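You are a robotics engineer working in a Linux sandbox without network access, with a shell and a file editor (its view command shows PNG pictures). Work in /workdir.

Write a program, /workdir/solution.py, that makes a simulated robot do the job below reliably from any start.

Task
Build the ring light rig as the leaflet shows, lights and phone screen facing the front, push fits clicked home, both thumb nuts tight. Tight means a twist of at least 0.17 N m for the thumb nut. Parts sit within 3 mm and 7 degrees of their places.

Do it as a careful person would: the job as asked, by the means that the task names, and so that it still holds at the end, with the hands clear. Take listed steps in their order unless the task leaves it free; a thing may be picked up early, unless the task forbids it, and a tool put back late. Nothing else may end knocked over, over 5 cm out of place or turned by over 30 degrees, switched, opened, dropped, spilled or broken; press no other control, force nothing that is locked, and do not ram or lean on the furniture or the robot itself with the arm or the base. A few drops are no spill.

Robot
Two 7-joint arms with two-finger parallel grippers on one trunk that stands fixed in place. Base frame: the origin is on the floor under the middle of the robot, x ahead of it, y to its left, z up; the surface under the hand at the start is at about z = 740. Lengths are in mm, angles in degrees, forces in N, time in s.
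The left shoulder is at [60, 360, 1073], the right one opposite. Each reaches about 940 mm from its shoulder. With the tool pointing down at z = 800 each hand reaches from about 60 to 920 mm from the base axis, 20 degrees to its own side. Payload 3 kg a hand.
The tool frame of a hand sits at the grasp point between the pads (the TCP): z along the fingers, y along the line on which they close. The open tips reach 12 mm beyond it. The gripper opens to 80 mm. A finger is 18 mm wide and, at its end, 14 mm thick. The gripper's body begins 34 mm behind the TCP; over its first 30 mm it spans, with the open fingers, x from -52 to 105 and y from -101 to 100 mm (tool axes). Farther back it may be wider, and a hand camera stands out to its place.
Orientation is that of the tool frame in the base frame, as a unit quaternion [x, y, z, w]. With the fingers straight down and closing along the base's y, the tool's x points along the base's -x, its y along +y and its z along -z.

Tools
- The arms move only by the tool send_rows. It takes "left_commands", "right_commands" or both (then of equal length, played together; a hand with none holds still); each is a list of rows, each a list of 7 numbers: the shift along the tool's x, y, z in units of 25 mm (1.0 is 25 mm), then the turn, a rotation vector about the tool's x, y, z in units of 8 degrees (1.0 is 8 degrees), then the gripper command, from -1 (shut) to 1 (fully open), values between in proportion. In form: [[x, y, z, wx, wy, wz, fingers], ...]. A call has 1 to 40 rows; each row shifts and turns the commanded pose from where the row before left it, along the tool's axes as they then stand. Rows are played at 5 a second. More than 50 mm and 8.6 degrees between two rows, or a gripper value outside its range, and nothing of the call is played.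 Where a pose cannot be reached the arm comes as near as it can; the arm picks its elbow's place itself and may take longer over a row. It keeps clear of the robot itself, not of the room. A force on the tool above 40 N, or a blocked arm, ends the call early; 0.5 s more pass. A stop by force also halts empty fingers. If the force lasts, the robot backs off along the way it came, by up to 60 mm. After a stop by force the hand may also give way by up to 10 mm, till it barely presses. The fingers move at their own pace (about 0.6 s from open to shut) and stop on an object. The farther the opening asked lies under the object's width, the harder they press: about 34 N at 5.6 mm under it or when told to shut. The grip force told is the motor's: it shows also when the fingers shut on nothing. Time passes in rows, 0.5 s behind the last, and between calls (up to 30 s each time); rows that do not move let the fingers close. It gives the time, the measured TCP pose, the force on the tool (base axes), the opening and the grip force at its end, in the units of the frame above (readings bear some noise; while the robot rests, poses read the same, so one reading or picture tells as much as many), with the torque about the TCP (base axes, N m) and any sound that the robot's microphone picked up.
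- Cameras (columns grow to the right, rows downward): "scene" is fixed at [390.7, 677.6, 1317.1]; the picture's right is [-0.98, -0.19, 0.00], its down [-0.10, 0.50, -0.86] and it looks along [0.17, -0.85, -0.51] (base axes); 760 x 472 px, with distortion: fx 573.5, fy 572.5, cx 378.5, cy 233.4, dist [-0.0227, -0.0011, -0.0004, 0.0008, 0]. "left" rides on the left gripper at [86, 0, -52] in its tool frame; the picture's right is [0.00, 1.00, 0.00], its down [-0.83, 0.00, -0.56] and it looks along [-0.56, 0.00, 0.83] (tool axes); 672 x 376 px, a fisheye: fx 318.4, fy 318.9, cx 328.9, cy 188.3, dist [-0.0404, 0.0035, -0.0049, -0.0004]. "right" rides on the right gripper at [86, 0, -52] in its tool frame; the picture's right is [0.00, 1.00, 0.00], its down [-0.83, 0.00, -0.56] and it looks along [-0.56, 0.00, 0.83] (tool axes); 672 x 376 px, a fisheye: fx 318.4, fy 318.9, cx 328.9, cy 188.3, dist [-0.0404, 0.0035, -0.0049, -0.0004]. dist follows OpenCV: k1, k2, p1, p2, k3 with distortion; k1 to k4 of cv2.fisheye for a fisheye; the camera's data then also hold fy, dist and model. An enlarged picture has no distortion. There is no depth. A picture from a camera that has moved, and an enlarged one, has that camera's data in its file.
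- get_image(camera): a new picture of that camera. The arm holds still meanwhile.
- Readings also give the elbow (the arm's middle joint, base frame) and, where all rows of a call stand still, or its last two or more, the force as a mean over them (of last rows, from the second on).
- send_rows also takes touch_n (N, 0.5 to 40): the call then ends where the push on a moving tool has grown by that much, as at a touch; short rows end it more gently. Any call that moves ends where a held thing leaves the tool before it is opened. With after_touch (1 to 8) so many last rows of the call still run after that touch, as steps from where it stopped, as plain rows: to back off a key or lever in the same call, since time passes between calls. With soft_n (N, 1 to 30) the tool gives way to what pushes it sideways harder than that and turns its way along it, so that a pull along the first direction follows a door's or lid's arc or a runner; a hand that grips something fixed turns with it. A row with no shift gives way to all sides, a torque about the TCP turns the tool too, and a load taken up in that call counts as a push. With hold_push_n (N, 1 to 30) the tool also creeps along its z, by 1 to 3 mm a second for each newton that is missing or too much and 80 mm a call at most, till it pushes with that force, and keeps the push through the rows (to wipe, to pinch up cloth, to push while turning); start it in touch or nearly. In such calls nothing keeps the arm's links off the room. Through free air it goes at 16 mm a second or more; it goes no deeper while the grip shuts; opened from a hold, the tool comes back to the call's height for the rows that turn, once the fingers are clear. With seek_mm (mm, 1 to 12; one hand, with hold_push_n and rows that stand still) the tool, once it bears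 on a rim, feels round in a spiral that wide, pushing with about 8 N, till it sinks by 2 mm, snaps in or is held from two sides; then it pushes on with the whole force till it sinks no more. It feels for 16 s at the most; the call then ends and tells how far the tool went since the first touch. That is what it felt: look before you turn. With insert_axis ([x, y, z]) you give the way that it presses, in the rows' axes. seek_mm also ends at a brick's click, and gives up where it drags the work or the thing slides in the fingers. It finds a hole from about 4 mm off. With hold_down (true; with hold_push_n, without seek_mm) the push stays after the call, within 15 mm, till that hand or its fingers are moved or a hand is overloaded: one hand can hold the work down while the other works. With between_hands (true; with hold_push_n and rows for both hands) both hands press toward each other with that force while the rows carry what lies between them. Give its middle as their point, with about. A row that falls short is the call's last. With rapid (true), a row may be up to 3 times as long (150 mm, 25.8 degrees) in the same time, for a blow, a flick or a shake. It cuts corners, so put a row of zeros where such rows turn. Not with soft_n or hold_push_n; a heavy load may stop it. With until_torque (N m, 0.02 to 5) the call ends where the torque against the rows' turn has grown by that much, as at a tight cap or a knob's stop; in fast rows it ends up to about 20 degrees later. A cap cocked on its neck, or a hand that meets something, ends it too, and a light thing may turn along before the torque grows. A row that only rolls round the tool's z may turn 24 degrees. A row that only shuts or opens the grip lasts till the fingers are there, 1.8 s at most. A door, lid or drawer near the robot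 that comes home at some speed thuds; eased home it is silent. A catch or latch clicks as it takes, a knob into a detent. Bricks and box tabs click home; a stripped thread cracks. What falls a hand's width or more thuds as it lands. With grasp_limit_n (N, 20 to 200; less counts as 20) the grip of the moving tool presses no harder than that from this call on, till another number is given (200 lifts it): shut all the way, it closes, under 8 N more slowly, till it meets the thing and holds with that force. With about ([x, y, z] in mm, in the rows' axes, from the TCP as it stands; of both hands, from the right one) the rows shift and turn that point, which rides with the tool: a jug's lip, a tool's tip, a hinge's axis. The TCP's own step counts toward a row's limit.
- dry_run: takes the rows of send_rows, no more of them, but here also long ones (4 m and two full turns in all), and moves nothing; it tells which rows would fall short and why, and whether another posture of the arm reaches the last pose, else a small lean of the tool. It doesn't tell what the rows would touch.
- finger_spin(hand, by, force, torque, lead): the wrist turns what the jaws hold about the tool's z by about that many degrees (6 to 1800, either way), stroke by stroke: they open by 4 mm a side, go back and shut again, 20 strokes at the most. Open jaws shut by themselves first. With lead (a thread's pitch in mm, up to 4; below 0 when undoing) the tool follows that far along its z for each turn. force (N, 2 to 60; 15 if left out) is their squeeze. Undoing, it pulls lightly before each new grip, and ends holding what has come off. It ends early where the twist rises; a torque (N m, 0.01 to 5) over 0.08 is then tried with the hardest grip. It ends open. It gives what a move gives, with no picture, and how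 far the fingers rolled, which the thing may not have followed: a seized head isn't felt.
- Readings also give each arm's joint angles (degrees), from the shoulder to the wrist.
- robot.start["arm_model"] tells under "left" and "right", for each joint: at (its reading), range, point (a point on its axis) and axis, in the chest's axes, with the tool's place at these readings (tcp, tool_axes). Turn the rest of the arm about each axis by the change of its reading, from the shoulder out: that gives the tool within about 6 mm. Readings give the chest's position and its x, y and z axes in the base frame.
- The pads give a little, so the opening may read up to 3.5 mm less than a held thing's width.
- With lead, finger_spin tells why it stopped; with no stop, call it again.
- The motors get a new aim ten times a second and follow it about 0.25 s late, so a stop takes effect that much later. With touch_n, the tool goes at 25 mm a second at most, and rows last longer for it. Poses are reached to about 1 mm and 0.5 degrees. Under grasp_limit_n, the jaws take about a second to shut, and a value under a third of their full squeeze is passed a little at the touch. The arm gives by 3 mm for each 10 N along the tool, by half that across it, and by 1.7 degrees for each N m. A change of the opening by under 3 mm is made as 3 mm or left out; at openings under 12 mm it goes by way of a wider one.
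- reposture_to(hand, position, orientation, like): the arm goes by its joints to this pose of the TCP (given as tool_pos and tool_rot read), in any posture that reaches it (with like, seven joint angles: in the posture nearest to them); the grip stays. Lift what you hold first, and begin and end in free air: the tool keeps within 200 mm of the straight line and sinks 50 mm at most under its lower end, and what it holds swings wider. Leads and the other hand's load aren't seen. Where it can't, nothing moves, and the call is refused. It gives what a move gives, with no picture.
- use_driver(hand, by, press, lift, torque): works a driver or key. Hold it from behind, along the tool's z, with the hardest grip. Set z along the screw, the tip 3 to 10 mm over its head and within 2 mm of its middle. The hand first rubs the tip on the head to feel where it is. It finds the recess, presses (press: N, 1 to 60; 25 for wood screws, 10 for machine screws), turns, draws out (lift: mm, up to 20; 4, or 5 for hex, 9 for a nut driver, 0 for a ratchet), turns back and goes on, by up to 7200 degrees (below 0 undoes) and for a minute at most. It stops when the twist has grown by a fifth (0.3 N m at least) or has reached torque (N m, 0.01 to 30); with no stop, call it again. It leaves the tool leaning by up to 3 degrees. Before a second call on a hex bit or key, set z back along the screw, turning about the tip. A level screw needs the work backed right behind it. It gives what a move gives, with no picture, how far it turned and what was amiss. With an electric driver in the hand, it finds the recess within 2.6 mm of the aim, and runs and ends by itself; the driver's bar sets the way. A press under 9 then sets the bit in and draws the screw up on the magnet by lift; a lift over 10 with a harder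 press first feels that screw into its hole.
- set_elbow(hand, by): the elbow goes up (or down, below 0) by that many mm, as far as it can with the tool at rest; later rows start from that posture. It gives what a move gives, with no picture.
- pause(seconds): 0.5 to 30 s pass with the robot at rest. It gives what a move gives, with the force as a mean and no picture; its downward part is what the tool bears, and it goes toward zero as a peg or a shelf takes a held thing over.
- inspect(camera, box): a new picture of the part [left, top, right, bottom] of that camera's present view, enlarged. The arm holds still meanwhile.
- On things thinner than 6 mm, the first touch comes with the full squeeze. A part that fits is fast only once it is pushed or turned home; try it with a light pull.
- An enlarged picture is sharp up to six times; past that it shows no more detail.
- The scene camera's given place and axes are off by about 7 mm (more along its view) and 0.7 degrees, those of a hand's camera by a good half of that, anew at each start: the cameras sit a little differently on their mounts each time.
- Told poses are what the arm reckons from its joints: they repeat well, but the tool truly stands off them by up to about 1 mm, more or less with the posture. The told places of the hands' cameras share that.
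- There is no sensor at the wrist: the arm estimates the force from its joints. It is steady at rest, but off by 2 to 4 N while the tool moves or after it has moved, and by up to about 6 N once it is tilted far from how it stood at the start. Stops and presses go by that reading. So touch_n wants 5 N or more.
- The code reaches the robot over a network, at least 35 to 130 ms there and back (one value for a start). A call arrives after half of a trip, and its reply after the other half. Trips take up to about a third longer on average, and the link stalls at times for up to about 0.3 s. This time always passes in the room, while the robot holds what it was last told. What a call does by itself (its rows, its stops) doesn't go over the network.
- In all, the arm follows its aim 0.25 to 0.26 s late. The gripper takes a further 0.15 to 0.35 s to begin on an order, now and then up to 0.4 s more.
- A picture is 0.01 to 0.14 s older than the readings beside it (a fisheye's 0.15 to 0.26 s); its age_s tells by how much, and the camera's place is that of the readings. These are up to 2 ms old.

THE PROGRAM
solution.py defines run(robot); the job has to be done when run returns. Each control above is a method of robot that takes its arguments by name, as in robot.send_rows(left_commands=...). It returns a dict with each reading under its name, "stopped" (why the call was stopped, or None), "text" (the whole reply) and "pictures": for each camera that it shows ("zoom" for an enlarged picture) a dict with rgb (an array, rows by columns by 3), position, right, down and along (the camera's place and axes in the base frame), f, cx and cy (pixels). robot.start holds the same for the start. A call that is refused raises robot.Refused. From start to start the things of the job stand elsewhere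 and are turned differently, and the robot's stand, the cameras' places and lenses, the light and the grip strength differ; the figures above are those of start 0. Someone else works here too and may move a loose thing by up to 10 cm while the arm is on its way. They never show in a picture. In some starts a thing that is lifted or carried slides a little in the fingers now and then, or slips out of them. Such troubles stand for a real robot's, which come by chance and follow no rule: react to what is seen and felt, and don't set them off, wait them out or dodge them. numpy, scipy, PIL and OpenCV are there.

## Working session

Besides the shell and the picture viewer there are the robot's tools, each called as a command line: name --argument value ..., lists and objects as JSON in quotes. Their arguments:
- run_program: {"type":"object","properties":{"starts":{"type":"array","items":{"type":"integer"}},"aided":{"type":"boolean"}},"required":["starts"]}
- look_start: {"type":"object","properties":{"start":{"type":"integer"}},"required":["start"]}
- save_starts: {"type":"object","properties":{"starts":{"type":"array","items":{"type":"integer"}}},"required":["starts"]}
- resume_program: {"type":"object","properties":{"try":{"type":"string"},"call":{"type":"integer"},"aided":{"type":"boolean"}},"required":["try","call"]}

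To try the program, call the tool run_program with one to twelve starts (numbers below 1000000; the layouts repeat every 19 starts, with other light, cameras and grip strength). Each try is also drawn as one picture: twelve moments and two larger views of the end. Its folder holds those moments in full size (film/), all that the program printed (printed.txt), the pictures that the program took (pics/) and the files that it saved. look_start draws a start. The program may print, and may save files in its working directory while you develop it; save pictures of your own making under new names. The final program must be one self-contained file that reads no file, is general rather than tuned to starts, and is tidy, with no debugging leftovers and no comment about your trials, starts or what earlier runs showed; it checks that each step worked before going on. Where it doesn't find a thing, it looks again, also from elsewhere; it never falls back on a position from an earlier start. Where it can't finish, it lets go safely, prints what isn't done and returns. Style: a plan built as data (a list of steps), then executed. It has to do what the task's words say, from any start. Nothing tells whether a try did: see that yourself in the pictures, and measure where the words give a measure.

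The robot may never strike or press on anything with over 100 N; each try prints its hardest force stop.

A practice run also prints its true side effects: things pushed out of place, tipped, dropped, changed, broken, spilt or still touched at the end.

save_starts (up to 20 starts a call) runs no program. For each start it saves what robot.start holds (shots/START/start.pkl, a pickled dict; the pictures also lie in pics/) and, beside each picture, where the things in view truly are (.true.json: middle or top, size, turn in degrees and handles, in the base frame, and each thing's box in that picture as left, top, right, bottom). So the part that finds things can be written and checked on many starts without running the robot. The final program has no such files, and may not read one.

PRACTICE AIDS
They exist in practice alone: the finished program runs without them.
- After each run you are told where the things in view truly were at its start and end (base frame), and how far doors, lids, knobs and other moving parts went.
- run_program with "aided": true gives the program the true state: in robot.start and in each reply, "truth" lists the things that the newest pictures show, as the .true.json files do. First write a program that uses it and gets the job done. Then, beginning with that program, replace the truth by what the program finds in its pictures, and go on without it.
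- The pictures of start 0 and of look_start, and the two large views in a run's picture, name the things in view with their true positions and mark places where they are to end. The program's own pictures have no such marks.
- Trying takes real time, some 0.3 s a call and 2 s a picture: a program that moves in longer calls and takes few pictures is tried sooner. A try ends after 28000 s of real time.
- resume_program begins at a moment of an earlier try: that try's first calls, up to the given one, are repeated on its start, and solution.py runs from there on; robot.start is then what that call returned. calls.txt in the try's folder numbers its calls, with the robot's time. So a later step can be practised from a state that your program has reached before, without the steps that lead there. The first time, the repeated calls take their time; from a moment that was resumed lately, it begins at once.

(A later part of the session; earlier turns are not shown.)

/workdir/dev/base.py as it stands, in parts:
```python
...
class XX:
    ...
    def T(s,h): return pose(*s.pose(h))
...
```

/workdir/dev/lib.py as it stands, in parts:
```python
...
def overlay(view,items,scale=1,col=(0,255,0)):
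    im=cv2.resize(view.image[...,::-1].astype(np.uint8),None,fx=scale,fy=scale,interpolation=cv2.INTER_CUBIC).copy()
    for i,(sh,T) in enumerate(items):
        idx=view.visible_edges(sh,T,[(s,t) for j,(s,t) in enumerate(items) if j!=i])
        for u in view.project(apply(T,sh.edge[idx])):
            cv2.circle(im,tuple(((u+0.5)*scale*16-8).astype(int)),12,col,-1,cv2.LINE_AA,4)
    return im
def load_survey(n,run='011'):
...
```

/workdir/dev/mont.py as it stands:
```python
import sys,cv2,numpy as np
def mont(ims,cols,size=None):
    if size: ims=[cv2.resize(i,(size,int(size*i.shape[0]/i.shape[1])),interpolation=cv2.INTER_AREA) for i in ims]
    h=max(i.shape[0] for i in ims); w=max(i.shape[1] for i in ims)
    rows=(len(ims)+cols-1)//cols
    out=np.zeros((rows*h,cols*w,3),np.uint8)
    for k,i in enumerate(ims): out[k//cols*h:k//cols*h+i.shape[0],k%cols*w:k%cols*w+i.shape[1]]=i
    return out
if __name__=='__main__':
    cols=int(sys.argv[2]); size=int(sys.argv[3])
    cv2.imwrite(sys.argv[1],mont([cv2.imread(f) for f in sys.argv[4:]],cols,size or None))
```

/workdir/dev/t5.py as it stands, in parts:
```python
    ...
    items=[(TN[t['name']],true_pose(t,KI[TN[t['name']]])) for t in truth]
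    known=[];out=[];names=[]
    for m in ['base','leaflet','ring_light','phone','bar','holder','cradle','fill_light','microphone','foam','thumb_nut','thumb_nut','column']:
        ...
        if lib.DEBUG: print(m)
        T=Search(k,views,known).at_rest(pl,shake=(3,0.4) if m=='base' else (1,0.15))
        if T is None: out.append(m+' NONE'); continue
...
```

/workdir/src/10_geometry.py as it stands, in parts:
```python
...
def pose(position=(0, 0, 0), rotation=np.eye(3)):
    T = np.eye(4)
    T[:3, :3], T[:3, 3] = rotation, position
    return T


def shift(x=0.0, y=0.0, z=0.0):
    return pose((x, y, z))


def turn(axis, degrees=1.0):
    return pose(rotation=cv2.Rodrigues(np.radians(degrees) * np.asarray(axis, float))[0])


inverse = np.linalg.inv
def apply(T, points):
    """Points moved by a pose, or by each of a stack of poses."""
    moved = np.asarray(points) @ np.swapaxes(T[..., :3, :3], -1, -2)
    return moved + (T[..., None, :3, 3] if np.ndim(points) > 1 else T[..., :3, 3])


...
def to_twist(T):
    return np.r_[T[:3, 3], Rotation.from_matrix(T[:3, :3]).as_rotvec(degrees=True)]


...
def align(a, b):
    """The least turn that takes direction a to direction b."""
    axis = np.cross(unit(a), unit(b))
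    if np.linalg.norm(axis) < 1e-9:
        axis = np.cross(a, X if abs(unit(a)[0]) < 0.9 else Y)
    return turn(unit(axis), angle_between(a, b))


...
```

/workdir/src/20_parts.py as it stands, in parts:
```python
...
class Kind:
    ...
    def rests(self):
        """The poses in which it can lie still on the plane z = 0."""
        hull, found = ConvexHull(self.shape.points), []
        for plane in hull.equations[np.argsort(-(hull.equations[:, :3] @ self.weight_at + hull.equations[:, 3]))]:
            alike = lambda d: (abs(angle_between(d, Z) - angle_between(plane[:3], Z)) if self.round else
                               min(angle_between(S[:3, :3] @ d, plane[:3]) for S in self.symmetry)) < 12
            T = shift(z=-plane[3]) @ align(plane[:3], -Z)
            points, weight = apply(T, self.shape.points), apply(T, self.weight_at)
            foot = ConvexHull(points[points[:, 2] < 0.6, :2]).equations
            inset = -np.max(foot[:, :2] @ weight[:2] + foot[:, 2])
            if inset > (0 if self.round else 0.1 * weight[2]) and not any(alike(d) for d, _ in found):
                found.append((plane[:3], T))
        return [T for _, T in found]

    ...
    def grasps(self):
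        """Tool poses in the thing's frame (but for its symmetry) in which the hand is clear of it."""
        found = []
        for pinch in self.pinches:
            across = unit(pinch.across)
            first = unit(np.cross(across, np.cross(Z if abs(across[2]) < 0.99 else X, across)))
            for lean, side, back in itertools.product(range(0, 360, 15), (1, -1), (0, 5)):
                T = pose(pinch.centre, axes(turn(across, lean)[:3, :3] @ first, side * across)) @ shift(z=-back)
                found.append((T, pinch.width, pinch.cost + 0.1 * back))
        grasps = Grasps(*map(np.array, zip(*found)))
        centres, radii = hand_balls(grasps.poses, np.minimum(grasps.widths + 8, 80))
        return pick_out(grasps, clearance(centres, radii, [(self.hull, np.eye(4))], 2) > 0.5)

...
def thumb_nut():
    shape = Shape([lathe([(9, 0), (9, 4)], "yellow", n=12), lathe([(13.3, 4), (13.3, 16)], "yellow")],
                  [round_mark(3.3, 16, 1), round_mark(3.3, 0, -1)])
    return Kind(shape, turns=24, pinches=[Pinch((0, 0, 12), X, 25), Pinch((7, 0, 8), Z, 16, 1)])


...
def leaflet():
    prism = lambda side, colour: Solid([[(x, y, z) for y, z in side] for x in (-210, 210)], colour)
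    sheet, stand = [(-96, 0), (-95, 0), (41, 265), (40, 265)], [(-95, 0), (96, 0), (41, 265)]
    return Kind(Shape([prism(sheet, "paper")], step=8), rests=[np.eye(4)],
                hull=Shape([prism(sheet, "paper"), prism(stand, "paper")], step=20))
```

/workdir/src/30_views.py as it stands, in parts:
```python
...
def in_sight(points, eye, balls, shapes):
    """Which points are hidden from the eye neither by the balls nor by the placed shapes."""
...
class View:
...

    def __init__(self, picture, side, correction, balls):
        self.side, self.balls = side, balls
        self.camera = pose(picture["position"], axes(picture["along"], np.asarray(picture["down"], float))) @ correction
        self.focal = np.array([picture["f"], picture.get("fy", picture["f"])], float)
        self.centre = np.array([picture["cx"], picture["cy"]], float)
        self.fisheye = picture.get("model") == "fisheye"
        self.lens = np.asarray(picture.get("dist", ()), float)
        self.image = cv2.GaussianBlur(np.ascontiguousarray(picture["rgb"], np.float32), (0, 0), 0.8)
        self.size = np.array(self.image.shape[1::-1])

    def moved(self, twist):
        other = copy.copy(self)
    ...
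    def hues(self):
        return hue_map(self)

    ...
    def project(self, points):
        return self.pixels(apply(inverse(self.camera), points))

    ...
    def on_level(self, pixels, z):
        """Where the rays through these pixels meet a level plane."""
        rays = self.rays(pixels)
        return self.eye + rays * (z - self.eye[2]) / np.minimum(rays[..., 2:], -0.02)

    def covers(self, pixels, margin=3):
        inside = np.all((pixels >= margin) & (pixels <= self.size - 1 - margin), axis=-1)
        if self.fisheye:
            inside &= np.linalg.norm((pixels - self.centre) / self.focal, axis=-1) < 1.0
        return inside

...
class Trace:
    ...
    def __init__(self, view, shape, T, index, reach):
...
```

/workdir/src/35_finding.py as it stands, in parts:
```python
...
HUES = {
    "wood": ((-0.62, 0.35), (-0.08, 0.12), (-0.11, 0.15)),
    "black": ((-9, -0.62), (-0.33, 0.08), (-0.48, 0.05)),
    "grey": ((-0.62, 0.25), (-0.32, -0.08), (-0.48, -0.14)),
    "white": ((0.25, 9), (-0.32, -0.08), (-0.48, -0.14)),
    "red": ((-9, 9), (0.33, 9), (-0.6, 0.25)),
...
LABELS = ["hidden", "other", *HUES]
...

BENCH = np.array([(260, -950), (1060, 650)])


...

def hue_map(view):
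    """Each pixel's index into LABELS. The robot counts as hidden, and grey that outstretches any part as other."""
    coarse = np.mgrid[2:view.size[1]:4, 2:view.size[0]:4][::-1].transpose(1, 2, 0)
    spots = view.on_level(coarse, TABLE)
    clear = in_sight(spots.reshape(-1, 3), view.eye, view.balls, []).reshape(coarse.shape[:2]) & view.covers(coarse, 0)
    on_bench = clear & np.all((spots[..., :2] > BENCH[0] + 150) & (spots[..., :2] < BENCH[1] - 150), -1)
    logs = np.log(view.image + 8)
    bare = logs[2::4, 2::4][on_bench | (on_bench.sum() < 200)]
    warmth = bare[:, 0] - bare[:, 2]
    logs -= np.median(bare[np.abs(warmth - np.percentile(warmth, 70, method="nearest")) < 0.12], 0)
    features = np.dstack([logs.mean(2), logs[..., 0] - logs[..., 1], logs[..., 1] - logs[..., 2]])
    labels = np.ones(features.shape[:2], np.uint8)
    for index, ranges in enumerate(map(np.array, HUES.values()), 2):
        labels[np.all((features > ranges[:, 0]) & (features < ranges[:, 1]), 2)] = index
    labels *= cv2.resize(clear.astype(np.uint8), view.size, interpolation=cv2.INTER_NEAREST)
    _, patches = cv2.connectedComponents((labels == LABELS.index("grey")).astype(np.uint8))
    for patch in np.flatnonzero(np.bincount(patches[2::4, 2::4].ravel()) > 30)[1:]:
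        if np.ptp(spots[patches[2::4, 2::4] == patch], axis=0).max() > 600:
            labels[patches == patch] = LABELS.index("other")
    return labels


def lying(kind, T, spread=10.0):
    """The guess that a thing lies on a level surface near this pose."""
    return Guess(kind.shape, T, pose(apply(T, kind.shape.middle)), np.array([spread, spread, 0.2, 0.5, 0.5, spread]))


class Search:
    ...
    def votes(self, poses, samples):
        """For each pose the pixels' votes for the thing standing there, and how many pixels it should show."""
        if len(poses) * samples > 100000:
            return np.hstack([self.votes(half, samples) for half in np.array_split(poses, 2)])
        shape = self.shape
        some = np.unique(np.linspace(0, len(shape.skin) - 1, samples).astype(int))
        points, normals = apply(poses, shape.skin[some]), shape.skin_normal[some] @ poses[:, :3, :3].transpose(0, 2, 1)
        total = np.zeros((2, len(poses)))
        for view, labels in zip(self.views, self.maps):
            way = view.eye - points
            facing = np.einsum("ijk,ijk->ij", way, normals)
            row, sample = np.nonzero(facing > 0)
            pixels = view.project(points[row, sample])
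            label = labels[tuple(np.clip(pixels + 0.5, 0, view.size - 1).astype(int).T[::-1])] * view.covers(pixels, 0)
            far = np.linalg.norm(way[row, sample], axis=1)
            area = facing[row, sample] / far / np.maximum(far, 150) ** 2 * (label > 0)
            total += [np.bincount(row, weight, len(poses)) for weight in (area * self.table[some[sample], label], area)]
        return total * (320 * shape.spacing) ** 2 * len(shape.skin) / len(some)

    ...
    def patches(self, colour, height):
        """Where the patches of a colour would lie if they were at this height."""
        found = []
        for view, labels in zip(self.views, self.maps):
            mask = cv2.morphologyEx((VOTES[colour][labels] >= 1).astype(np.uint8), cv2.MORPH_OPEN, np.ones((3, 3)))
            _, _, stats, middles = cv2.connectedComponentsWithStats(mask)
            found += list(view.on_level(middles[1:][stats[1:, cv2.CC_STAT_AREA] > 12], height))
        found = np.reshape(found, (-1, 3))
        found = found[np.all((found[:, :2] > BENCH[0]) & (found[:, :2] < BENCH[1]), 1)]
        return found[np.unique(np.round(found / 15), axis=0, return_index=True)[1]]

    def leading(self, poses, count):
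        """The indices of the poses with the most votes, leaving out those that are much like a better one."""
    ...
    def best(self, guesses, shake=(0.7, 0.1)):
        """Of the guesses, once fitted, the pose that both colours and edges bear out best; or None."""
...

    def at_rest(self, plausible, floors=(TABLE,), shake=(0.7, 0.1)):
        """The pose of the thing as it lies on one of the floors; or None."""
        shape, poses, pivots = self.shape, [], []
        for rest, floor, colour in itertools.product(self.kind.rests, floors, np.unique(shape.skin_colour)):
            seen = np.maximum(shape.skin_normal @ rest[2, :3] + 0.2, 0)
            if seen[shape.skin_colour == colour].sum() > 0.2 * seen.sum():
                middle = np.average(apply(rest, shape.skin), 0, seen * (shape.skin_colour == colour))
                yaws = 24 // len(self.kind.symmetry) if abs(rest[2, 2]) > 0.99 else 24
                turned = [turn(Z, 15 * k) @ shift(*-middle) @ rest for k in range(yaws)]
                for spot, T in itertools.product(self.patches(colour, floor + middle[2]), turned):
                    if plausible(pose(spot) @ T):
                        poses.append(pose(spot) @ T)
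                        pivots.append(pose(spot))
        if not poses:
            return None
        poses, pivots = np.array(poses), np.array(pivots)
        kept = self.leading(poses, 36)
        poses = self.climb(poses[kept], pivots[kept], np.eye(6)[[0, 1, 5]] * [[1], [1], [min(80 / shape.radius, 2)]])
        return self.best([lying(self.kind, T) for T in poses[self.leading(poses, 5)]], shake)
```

```bash
cd /workdir/dev && (python3 t5.py 1 -v > o1.txt 2>&1 & python3 t5.py 3 4 -v > o2.txt 2>&1; wait; for f in o1.txt o2.txt; do grep -A3 -E '^(leaflet|phone|column)' $f; done); cat > t6.py <<'E'
from lib import *
k=leaflet(); ims=[]
for n in (5,6):
    st,views,truth=load_survey(n)
    t=[t for t in truth if t['name']=='leaflet'][0]; T=pose((*t['centre'][:2],740))@turn(Z,t['yaw'])
    r=fit([Guess(k.shape,T,T@shift(y=-96),np.array([10,10,.2,5,.2,3]))],views,reach=20,shake=(2,.3))
    print(to_twist(inverse(T@shift(y=-96))@r.poses[0]@shift(y=-96)),r.support)
    for j in (2,3): ims.append(overlay(views[j],[(k.shape,r.poses[0])],1.1))
for n,j in ((1,2),(3,2),(4,2),(4,3)):
    st,views,truth=load_survey(n); ims.append(overlay(views[j],[],1.1))
cv2.imwrite('m1.png',mont(ims,2))
E
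python3 t6.py
```

```text
leaflet
    [ 971.32 -247.51  872.6 ] [-0.   -0.02  1.  ] -90 38763 0.72 0.80 25088
    [ 984.67 -292.56  872.47] [-0.02 -0.01  1.  ] -84 33858 0.65 0.23 1831
    [ 992.59 -256.    872.45] [ 0. -0.  1.] -96 34901 0.73 0.30 3160
--
phone
    [812.5  515.01 744.53] [-0.01 -1.   -0.  ] 90 1486 0.23 0.23 41
    [831.72 514.52 744.54] [-0. -1. -0.] 90 1455 0.23 0.24 49
    [834.75 520.16 744.53] [ 0. -1.  0.] 91 1403 0.23 0.28 70
--
column
    [ 572.85 -418.16  802.01] [-0.01 -0.    1.  ] -31 2099 0.34 0.45 417
    [ 514.83 -910.64  801.99] [0. 0. 1.] 1 1135 0.48 0.32 96
    [ 601.49 -426.47  752.01] [-0.    1.   -0.01] 125 965 0.12 0.12 13
leaflet
    [ 987.72 -270.68  872.52] [ 0.01 -0.01  1.  ] -101 32091 0.67 0.73 16988
    [ 993.11 -237.58  872.54] [ 0. -0.  1.] -101 28392 0.64 0.55 8529
    [ 995.14 -227.86  872.55] [ 0.01 -0.01  1.  ] -101 28467 0.66 0.54 7985
--
phone
    [ 781.71 -445.34  822.94] [0.   0.01 1.  ] -79 4422 0.42 0.51 1154
    [722.01 429.45 822.96] [ 0.01 -0.    1.  ] -59 2833 0.22 0.14 47
    [715.2  425.   822.97] [0. 0. 1.] -54 2843 0.21 0.14 50
--
column
    [586.11 576.81 752.06] [-0.  1.  0.] 79 1804 0.42 0.14 27
    [567.98 577.79 752.03] [-0.  1. -0.] 81 1802 0.42 0.14 29
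    [581.8  573.99 751.99] [0. 1. 0.] -85 1799 0.42 0.18 44
--
leaflet
    [1066.3   -94.58  872.54] [ 0.01 -0.01  1.  ] -86 21606 0.72 0.70 10434
    [1083.28 -101.25  872.47] [-0.01  0.    1.  ] -98 19099 0.69 0.28 1498
    [1093.43  -65.7   872.48] [-0.  0.  1.] -102 17347 0.67 0.20 687
--
phone
    [ 900.86 -324.45  823.11] [0.   0.01 1.  ] -76 2241 0.42 0.53 632
    [725.66 501.42 823.02] [0. 0. 1.] -22 1562 0.19 0.16 27
    [750.64 569.08 744.57] [ 0.01 -1.    0.  ] -176 1062 0.18 0.22 30
--
column
    [453.72 104.22 751.99] [-0.01  1.   -0.  ] -10 2350 0.28 0.13 36
    [455.11 106.2  752.  ] [0. 1. 0.] 161 2305 0.27 0.13 34
    [ 622.85 -986.03  751.93] [ 0.01  1.   -0.  ] -91 2260 0.83 0.34 176
[ 0.24  0.02 -0.01 -3.08 -0.03 -0.3 ] [0.86]
[ 1.64  0.5   0.09 -2.11  0.03 -0.14] [0.85]
```

View /workdir/dev/m1.png

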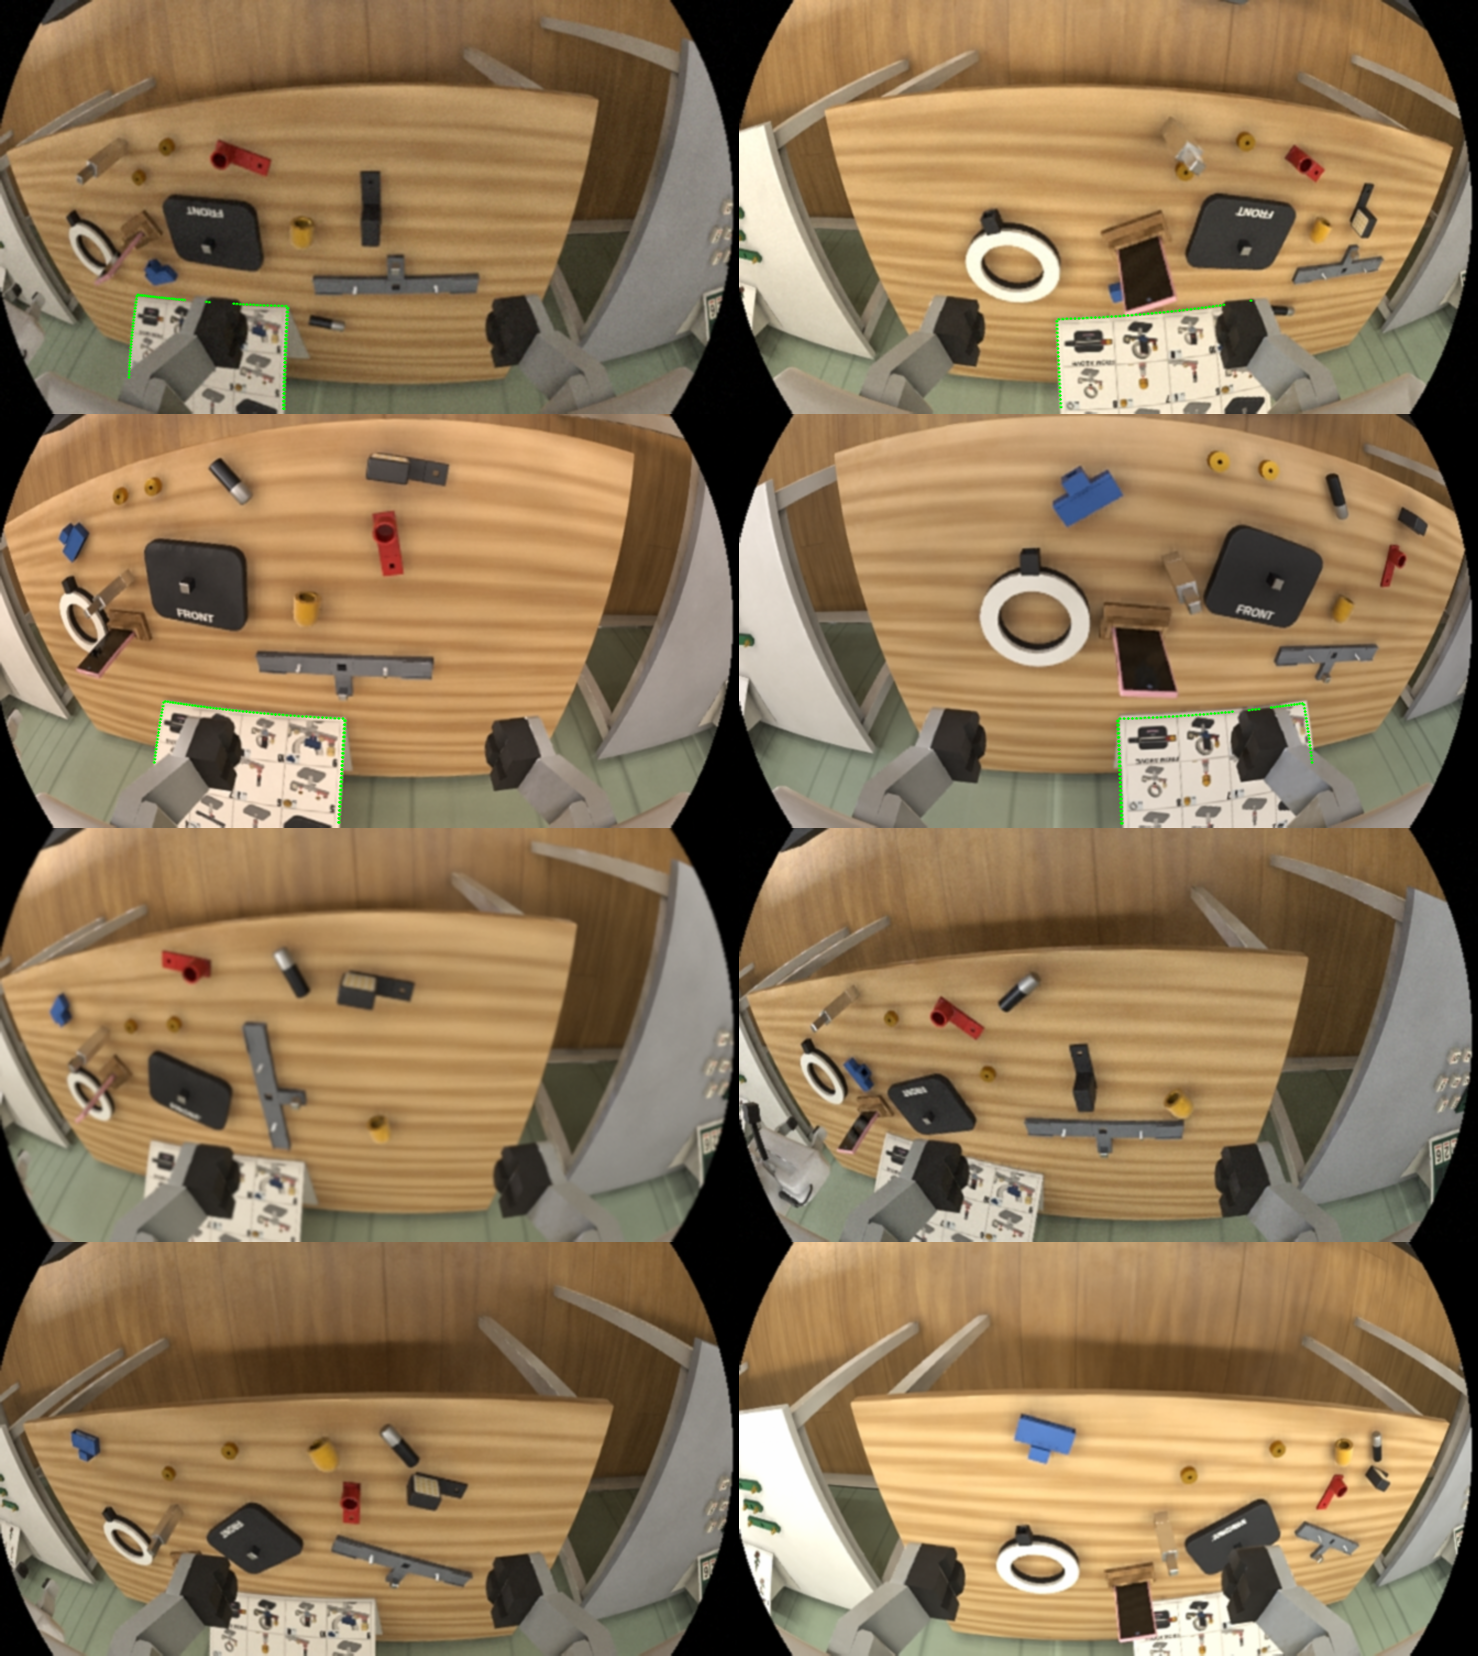

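```bash
cd /workdir/dev && cat > t7.py <<'E'
from lib import *
def edge_strength(views,middles,directions,half=250):
    along=np.linspace(-half,half,41)[:,None]
    side=directions@np.array([[0,1,0],[-1,0,0],[0,0,0]])
    pts=middles[:,None]+along*side[:,None]
    steps=[]
    for v in views:
        vals=[];ok=True
        for s in(-5,5):
            u=v.project(pts+s*directions[:,None]); c,r=np.moveaxis(np.clip(u+0.5,0,v.size-1).astype(int),-1,0)
            vals.append(np.log(v.image[r,c]+8)); ok=ok&v.covers(u)&(v.hues[r,c]>0)
        steps.append(np.where(ok,np.linalg.norm(vals[0]-vals[1],axis=-1),np.nan))
    steps=np.concatenate(steps,1)
    return np.nan_to_num(np.nanpercentile(steps,35,axis=1))*(np.isfinite(steps).sum(1)>40)
import warnings; warnings.simplefilter('ignore')
for n in range(10):
    st,views,truth=load_survey(n); out=[]
    c=np.array([620,-180,740.])
    for base_dir,rng in((180,(100,420)),(90,(450,1000)),(-90,(450,1000)),(0,(250,700))):
        A,D=np.meshgrid(np.arange(-12,12.1,0.75)+base_dir,np.arange(*rng,4.),indexing='ij')
        d=np.stack([np.cos(np.radians(A)),np.sin(np.radians(A)),0*A],-1).reshape(-1,3)
        s=edge_strength(views,c+d*D.reshape(-1,1),d).reshape(A.shape)
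        p=s.max(0); pk=[j for j in range(len(p)) if p[j]==p[max(0,j-5):j+6].max() and p[j]>0.12]
        out.append(' '.join('%d/%.1f:%.2f'%(D[0,j],A[s[:,j].argmax(),0]-base_dir,p[j]) for j in pk[:3]))
    print(n,' | '.join(out))
E
python3 t7.py
```

```text
0 104/-4.5:0.16 152/-1.5:0.19 232/0.8:0.16 | 578/-0.8:0.31 778/-0.8:0.15 | 858/1.5:0.15 906/3.0:0.20 | 278/-2.2:0.22 322/11.2:0.13 354/3.8:0.15
1 112/-4.5:0.14 160/-1.5:0.22 192/-9.8:0.14 | 582/-0.8:0.24 746/0.0:0.14 786/0.0:0.20 | 722/1.5:0.19 854/3.0:0.15 898/2.2:0.18 | 282/0.0:0.39 370/-3.0:0.14
2 112/-5.2:0.16 164/-4.5:0.17 212/-1.5:0.17 | 754/-1.5:0.17 | 718/0.8:0.14 858/0.0:0.16 898/0.8:0.15 | 250/-9.0:0.15 306/3.0:0.14 418/1.5:0.12
3 104/1.5:0.23 172/0.0:0.62 | 582/-0.8:0.67 742/-0.8:0.12 782/0.0:0.33 | 726/0.0:0.31 866/3.8:0.19 930/1.5:0.16 | 314/-11.2:0.41 398/-2.2:0.16
4 120/0.0:0.38 | 678/0.8:0.27 834/0.0:0.16 886/0.0:0.22 | 626/0.8:0.24 826/0.0:0.21 | 330/-3.0:0.16 382/5.2:0.34 474/11.2:0.13
5 104/-2.2:0.16 156/-1.5:0.22 220/0.8:0.60 | 622/0.0:0.27 786/-1.5:0.13 826/0.8:0.23 | 662/0.0:0.39 810/4.5:0.17 854/0.8:0.27 | 258/0.8:0.19 390/3.0:0.13
6 184/-11.2:0.17 224/-5.2:0.15 248/2.2:0.17 | 678/0.0:0.46 878/0.0:0.22 | 622/-0.8:0.23 778/1.5:0.15 810/0.8:0.23 | 262/-5.2:0.15
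7 108/-4.5:0.15 156/-3.0:0.20 204/-0.8:0.21 | 578/-0.8:0.46 774/0.8:0.22 | 722/-0.8:0.35 850/-0.8:0.15 890/0.8:0.29 | 262/6.0:0.13 310/-6.0:0.13
8 112/-10.5:0.15 148/0.8:0.19 220/0.8:0.28 | 682/0.0:0.43 | 614/0.0:0.19 774/0.8:0.20 810/0.8:0.24 | 274/0.8:0.46 350/0.8:0.18
9 108/-0.8:0.16 148/-1.5:0.18 220/0.8:0.25 | 626/0.8:0.43 782/0.0:0.21 826/0.0:0.20 | 670/0.0:0.20 862/2.2:0.20 | 258/-6.0:0.41 290/11.2:0.15 334/-1.5:0.14
```

```bash
cd /workdir/dev && cat > t7.py <<'E'
from lib import *
import warnings; warnings.simplefilter('ignore')
ims=[]
for n in range(10):
    st,views,truth=load_survey(n)
    grid=np.stack(np.meshgrid(np.arange(150,1400,5.),np.arange(-1100,800,5.),[740.],indexing='ij'),-1)[:,:,0]
    L=[]
    for v in views:
        u=v.project(grid); c,r=np.moveaxis(np.clip(u+0.5,0,v.size-1).astype(int),-1,0)
        lab=v.hues[r,c]*v.covers(u); b=np.log(v.image[r,c].mean(-1)+8); b-=np.median(b[lab==2])
        L.append(np.where(lab==0,np.nan,np.where(lab==2,np.clip(b,-0.5,0.2),-0.6)))
    top=np.nan_to_num(np.nanmean(L,0),nan=-0.6)
    ims.append(cv2.cvtColor(np.clip((top+0.6)*300,0,255).astype(np.uint8),cv2.COLOR_GRAY2BGR))
    step=lambda p:np.convolve(p,[1,1,0,-1,-1],'same')
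    sy=step(top[80:140].mean(0)); j=np.argmax(sy[2:-262]-sy[262:-2])+2
    sx=step(np.percentile(top[:,j:j+260],60,axis=1))
    print(n,'y',-1100+5*j,'near',150+5*(2+np.argmax(sx[2:90])),sx[2:90].max().round(2),'far',150+5*(130+np.argmin(sx[130:-2])),[t['centre'] for t in truth if t['name']=='leaflet'])
cv2.imwrite('m1.png',mont(ims,4))
E
python3 t7.py
```

```text
0 y -905 near 210 0.65 far 1095 []
1 y -895 near 395 0.87 far 1110 []
2 y -910 near 200 0.56 far 1035 []
3 y -900 near 450 0.78 far 1170 [[1008.0, -273.0, 873.0]]
4 y -800 near 500 0.72 far 1210 []
5 y -850 near 400 0.96 far 1115 [[921.0, -261.0, 873.0]]
6 y -805 near 210 0.62 far 1010 [[896.0, -152.0, 873.0]]
7 y -900 near 350 0.79 far 1065 [[924.0, -233.0, 873.0]]
8 y -795 near 400 0.74 far 1115 []
9 y -850 near 395 0.62 far 1105 []
```

View /workdir/dev/m1.png

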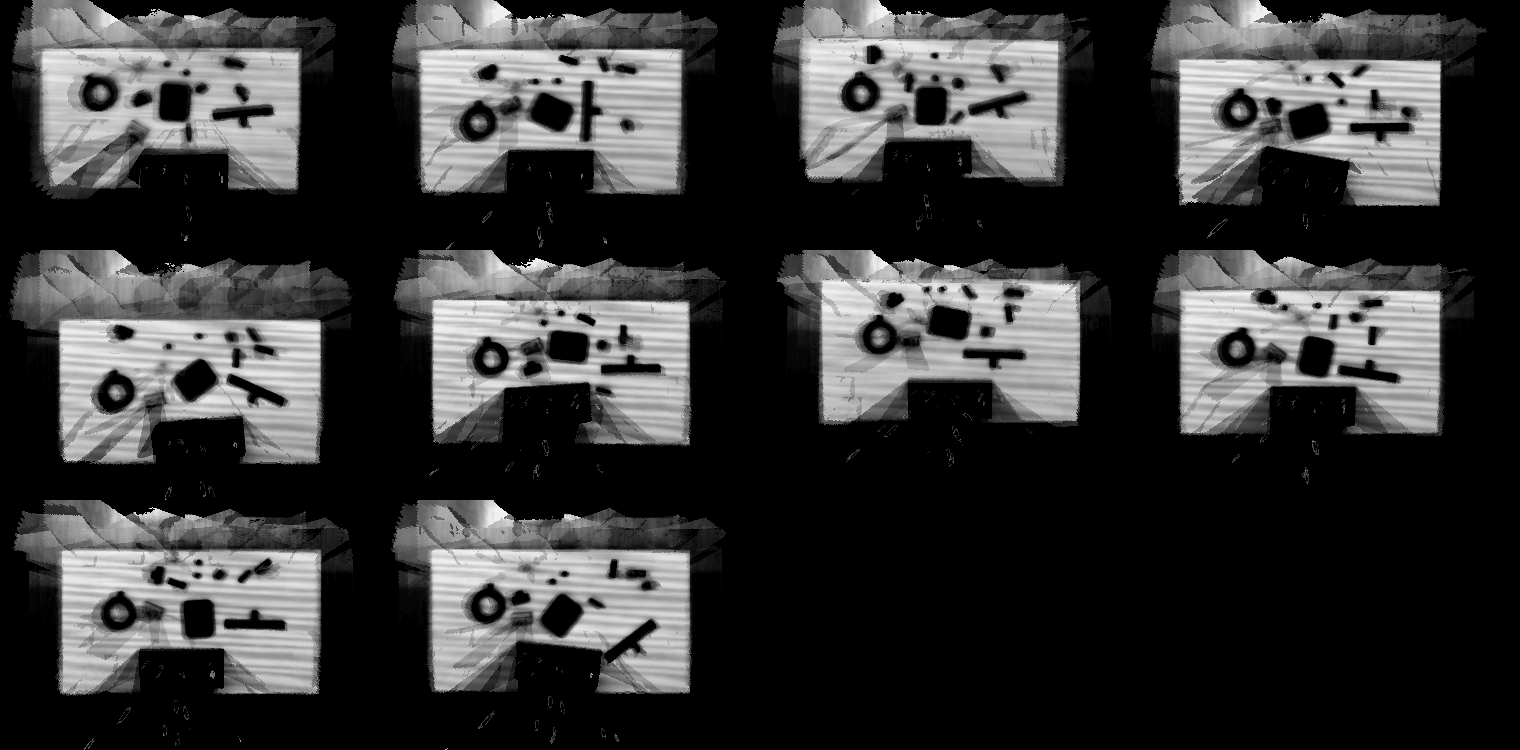

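```bash
cd /workdir && python3 - <<'E'
s=open('src/35_finding.py').read()
s=s.replace('''BENCH = np.array([(260, -950), (1060, 650)])
''','''TABLE_SIZE = np.array([705, 1300])
''')
i=s.index('def hue_map('); j=s.index('def lying(')
s=s[:i]+'''def table_colour(view):
    """The logarithm of the colour that most of the table has in a picture from above."""
    spots = np.mgrid[520:900:10, -700:300:10, TABLE:TABLE + 1].reshape(3, -1).T
    spots = spots[view.covers(view.project(spots)) & in_sight(spots, view.eye, view.balls, [])]
    logs = np.log(view.lookup(view.image, view.project(spots)) + 8)
    warmth = logs[:, 0] - logs[:, 2]
    return np.median(logs[np.abs(warmth - np.percentile(warmth, 70, method="nearest")) < 0.12], 0)


def hue_map(view):
    """Each pixel's index into LABELS; the robot counts as hidden."""
    logs = np.log(view.image + 8) - view.wood
    features = np.dstack([logs.mean(2), logs[..., 0] - logs[..., 1], logs[..., 1] - logs[..., 2]])
    labels = np.ones(features.shape[:2], np.uint8)
    for index, ranges in enumerate(map(np.array, HUES.values()), 2):
        labels[np.all((features > ranges[:, 0]) & (features < ranges[:, 1]), 2)] = index
    coarse = np.mgrid[2:view.size[1]:4, 2:view.size[0]:4][::-1].transpose(1, 2, 0)
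    clear = in_sight(view.on_level(coarse, TABLE).reshape(-1, 3), view.eye, view.balls, []).reshape(coarse.shape[:2])
    return labels * cv2.resize(np.uint8(clear & view.covers(coarse, 0)), view.size, interpolation=cv2.INTER_NEAREST)


def find_table(views):
    """The table's near right and far left corner: where, seen from above, bright wood ends."""
    grid = np.mgrid[250:1350:5, -1100:800:5, TABLE:TABLE + 1][..., 0].transpose(1, 2, 0)
    total, count = 0, 1e-3
    for view in views:
        pixels = view.project(grid)
        label = view.lookup(view.hues, pixels) * view.covers(pixels)
        bright = np.clip(np.mean(np.log(view.lookup(view.image, pixels) + 8) - view.wood, -1), -0.5, 0.2) + 0.6
        total, count = total + bright * (label == LABELS.index("wood")), count + (label > 0)

    def first_edge(profile, length):
        rise = np.convolve(profile, [1, 1, 0, -1, -1], "valid")
        return 2 + np.argmax(rise[:-length] - rise[length:])

    top, (deep, wide) = total / count, TABLE_SIZE // 5
    column = first_edge(top[60:120].mean(0), wide)
    corner = grid[first_edge(np.percentile(top[:, column:column + wide], 60, axis=1), deep), column, :2]
    return np.array([corner, corner + TABLE_SIZE])


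def inside(area, points, margin=0.0):
    return np.all((points[..., :2] > area[0] + margin) & (points[..., :2] < area[1] - margin), -1)


'''+s[j:]
s=s.replace('''label = labels[tuple(np.clip(pixels + 0.5, 0, view.size - 1).astype(int).T[::-1])] * view.covers(pixels, 0)''','''label = view.lookup(labels, pixels) * view.covers(pixels, 0)''')
s=s.replace('''        found = found[np.all((found[:, :2] > BENCH[0]) & (found[:, :2] < BENCH[1]), 1)]
''','')
s=s.replace("def at_rest(self, plausible, floors","def at_rest(self, area, floors").replace('"""The pose of the thing as it lies on one of the floors; or None."""','"""The pose of the thing as it lies within the area, on a surface at one of these heights; or None."""')
s=s.replace('''                for spot, T in itertools.product(self.patches(colour, floor + middle[2]), turned):
                    if plausible(pose(spot) @ T):
                        poses.append(pose(spot) @ T)
                        pivots.append(pose(spot))
''','''                spots = self.patches(colour, floor + middle[2])
                for spot, T in itertools.product(spots[inside(area, spots)], turned):
                    poses.append(pose(spot) @ T)
                    pivots.append(pose(spot))
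''').replace('''        return self.best([lying(self.kind, T) for T in poses[self.leading(poses, 5)]], shake)''','''        poses = poses[inside(area, apply(poses, shape.middle))]
        return self.best([lying(self.kind, T) for T in poses[self.leading(poses, 5)]], shake) if len(poses) else None''')
open('src/35_finding.py','w').write(s)
s=open('src/30_views.py').read()
s=s.replace('''    def __init__(self, picture, side, correction, balls):
        self.side, self.balls = side, balls
''','''    def __init__(self, picture, side, correction, balls, wood=None):
        self.side, self.balls = side, balls
''').replace('''        self.size = np.array(self.image.shape[1::-1])
''','''        self.size = np.array(self.image.shape[1::-1])
        self.wood = table_colour(self) if wood is None else wood
''').replace('''    def covers(''','''    def lookup(self, layer, pixels):
        column, row = np.moveaxis(np.clip(pixels + 0.5, 0, self.size - 1).astype(int), -1, 0)
        return layer[row, column]

    def covers(''')
open('src/30_views.py','w').write(s)
s=open('src/20_parts.py').read()
s=s.replace("[(-96, 0), (-95, 0), (41, 265), (40, 265)], [(-95, 0), (96, 0), (41, 265)]","[(-96, 0), (-95, 0), (57, 265), (56, 265)], [(-95, 0), (96, 0), (57, 265)]")
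s=s.replace("turns=24","turns=12").replace("(0, 5)):","(0, 3, 6, 9)):")
s=s.replace('''            T = shift(z=-plane[3]) @ align(plane[:3], -Z)
''','''            down = np.array([0, np.hypot(*plane[:2]), plane[2]]) if self.round else plane[:3]
            T = shift(z=-plane[3]) @ align(down, -Z)
''')
open('src/20_parts.py','w').write(s)
s=open('dev/t5.py').read()
s=s.replace("at_rest(pl,","at_rest(area,").replace("    known=[];","    area=find_table(views); print('table',area[0],*[v.wood for v in views if v.side=='right'])\n    known=[];")
open('dev/t5.py','w').write(s)
E
cd dev && (python3 t5.py 0 1 2 3 4 > o1.txt 2>&1 & python3 t5.py 5 6 7 8 9 > o2.txt 2>&1; wait; cat o1.txt o2.txt | grep -v -E '^ *\[|joint')
```

```text
table [ 390. -905.] [5.21 5.   4.59] [5.24 5.04 4.63] [5.17 4.97 4.57] [5.2  5.   4.61]
0 31s base 2/0 leaf -1/-1 ring 2/0 phon 4/0 bar 1/1 hold 1/1 crad 2/0 fill 2/1 micr 2/1 foam 1/2 thum 1/0 thum 1/0 colu 2/0
table [ 400. -895.] [5.24 5.02 4.61] [5.28 5.05 4.64] [5.31 5.09 4.7 ] [5.29 5.06 4.68]
1 31s base 1/1 leaf -1/-1 ring 0/0 phon 2/1 bar 1/0 hold 2/0 crad 1/1 fill 2/1 micr 1/0 foam 1/1 thum 2/0 thum 2/0 colu 1/4
table [ 350. -910.] [5.09 4.88 4.47] [5.17 4.95 4.55] [5.22 5.01 4.64] [5.16 4.95 4.58]
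2 32s base 0/1 leaf -1/-1 ring 1/0 phon 2/1 bar 1/0 hold 1/1 crad 2/0 fill 1/1 micr 1/1 foam 1/2 thum 1/0 thum 2/0 colu 2/1
table [ 450. -900.] [4.99 4.77 4.36] [5.12 4.9  4.49] [5.03 4.81 4.43] [5.08 4.87 4.49]
3 30s base 2/1 leaf 13/1 ring 2/0 phon 4/1 bar 1/0 hold 1/0 crad 1/0 fill 1/1 micr 1/1 foam 1/3 thum 1/0 thum 1/0 colu 1/1
table [ 500. -800.] [5.38 5.18 4.8 ] [5.48 5.27 4.88] [5.33 5.14 4.77] [5.41 5.22 4.86]
4 29s base 1/1 leaf -1/-1 ring 1/1 phon 7/1 bar 1/0 hold 2/1 crad 1/1 fill 1/1 micr 1/1 foam 1/2 thum 0/0 thum 0/0 colu 1/1
table [ 405. -845.] [5.17 4.94 4.52] [5.32 5.09 4.66] [5.17 4.95 4.54] [5.22 5.   4.6 ]
5 30s base 1/0 leaf 19/0 ring 1/0 phon 3/0 bar 1/0 hold 1/0 crad 1/0 fill 1/1 micr 1/0 foam 1/2 thum 1/0 thum 1/0 colu 1/1
table [ 305. -805.] [5.14 4.91 4.53] [5.2  4.96 4.58] [5.18 4.95 4.59] [5.13 4.91 4.54]
6 34s base 5/1 leaf 23/2 ring 2/1 phon 4/2 bar 1/1 hold 1/0 crad 3/1 fill 4/1 micr 4/0 foam 3/3 thum 8/0 thum 4/180 colu 870/23
table [ 355. -900.] [5.21 5.01 4.61] [5.26 5.06 4.66] [5.24 5.04 4.67] [5.22 5.03 4.66]
7 31s base 2/0 leaf 16/1 ring 1/0 phon 3/1 bar 2/1 hold 2/0 crad 1/1 fill 2/1 micr 2/0 foam 2/2 thum 1/0 thum 1/0 colu 1/1
table [ 405. -795.] [5.06 4.85 4.44] [5.16 4.95 4.54] [5.15 4.95 4.56] [5.09 4.89 4.5 ]
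8 32s base 2/0 leaf -1/-1 ring 2/0 phon 3/1 bar 1/0 hold 1/0 crad 1/1 fill 1/1 micr 1/0 foam 1/1 thum 1/0 thum 0/0 colu 826/34
table [ 400. -850.] [5.2  4.97 4.57] [5.18 4.96 4.55] [5.2  4.99 4.61] [5.21 4.99 4.61]
9 31s base 3/1 leaf -1/-1 ring 1/1 phon 2/1 bar 1/1 hold 0/1 crad 1/0 fill 0/1 micr 1/0 foam 2/2 thum 1/0 thum 1/0 colu 1/0
```

```bash
cd /workdir/dev && (python3 t5.py 6 -v > o1.txt 2>&1 & python3 t5.py 8 -v > o2.txt 2>&1; wait; for f in o1.txt o2.txt; do grep -A6 -E '^(base|leaflet|column)' $f | cut -c1-200; done); python3 -c "
from lib import *
for n in (6,8):
    st,v,tr=load_survey(n); print([(t['name'],t['centre'],t['yaw']) for t in tr if t['name'] in('weighted base','square column')])"
```

```text
base
    [ 508.37 -157.38  760.97] [-0.    0.01  1.  ] 79 33323 0.61 0.58 11138
    [ 511.46 -157.73  760.98] [ 0.   -0.01  1.  ] -101 29393 0.54 0.53 8183
    [ 497.76 -162.3   761.  ] [0. 0. 1.] -24 19940 0.38 0.13 309
    [ 510.07 -156.89  760.99] [-0.   -0.01  1.  ] -38 21010 0.39 0.12 262
[ 1.87  2.46 -1.4  -0.02 -0.26  0.74 -1.68 -0.5  -0.81 -0.1  -0.04  0.44]
leaflet
    [ 873.39 -157.69  872.48] [0.01 0.   1.  ] -92 73401 0.67 0.67 33235
    [ 895.   -254.84  872.48] [ 0.02 -0.    1.  ] -86 50387 0.52 0.19 1722
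    [ 804.33 -157.72  872.5 ] [0.01 0.01 1.  ] 85 37299 0.64 0.19 1232
    [ 830.32 -166.65  872.5 ] [0. 0. 1.] 89 36739 0.71 0.15 735
    [ 929.49 -312.56  872.5 ] [0.   0.01 1.  ] -75 38542 0.54 0.21 1669
ring_light
--
column
    [821.42 495.19 802.01] [-0.  0.  1.] -2 2612 0.73 0.26 106
    [ 486.47 -308.9   802.02] [0.02 0.01 1.  ] 80 1901 0.32 0.23 101
    [850.81  60.33 801.96] [-0. -0.  1.] 9 1311 0.45 0.16 24
    [895.41  48.18 752.01] [ 0.01  1.   -0.01] -90 1245 0.83 0.25 74
    [906.14  48.19 752.  ] [-0.  1.  0.] 88 1184 0.77 0.24 63
6 32s base 5/1 leaf 23/2 ring 2/1 phon 4/2 bar 1/1 hold 1/0 crad 3/1 fill 4/1 micr 4/0 foam 3/3 thum 8/0 thum 4/180 colu 870/23
base
    [ 738.47 -105.65  760.94] [-0. -0.  1.] 4 42868 0.86 0.71 21332
    [ 738.16 -105.75  760.94] [0. 0. 1.] -176 38213 0.77 0.56 11786
[-1.76  0.74  5.43 -0.23  0.27 -0.2   2.42  1.15 -8.32 -0.01 -0.28 -0.15]
leaflet
    [ 972.23 -191.48  872.6 ] [ 0.01 -0.    1.  ] -90 42629 0.72 0.83 29377
    [ 881.78 -171.68  872.5 ] [-0. -0.  1.] 86 29130 0.60 0.21 1163
    [ 999.89 -303.76  872.52] [-0.01 -0.    1.  ] -80 30678 0.57 0.21 1258
    [ 862.17 -179.99  872.49] [ 0.   -0.01  1.  ] 95 28473 0.57 0.17 751
    [ 972.6  -303.78  872.54] [-0.01 -0.    1.  ] -90 29113 0.46 0.52 7768
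ring_light
--
column
    [846.33 495.66 802.06] [-0.01  0.    1.  ] 4 2113 0.69 0.25 84
    [836.5  491.74 801.99] [ 0. -0.  1.] 25 1928 0.63 0.23 59
    [1078.44  271.93  802.  ] [-0.   -0.01  1.  ] 59 1475 0.71 0.09 7
    [1085.12  229.81  801.97] [-0. -0.  1.] 63 1374 0.76 0.09 7
    [1076.77  214.54  802.06] [0.01 0.   1.  ] 93 1175 0.72 0.17 22
8 31s base 2/0 leaf -1/-1 ring 2/0 phon 3/1 bar 1/0 hold 1/0 crad 1/1 fill 1/1 micr 1/0 foam 1/1 thum 1/0 thum 0/0 colu 826/34
[('weighted base', [511.0, -158.0, 761.0], 79.0), ('square column', [492.0, -310.0, 802.0], -69.0)]
[('weighted base', [736.0, -107.0, 761.0], 4.0), ('square column', [444.0, -226.0, 802.0], -52.0)]
```

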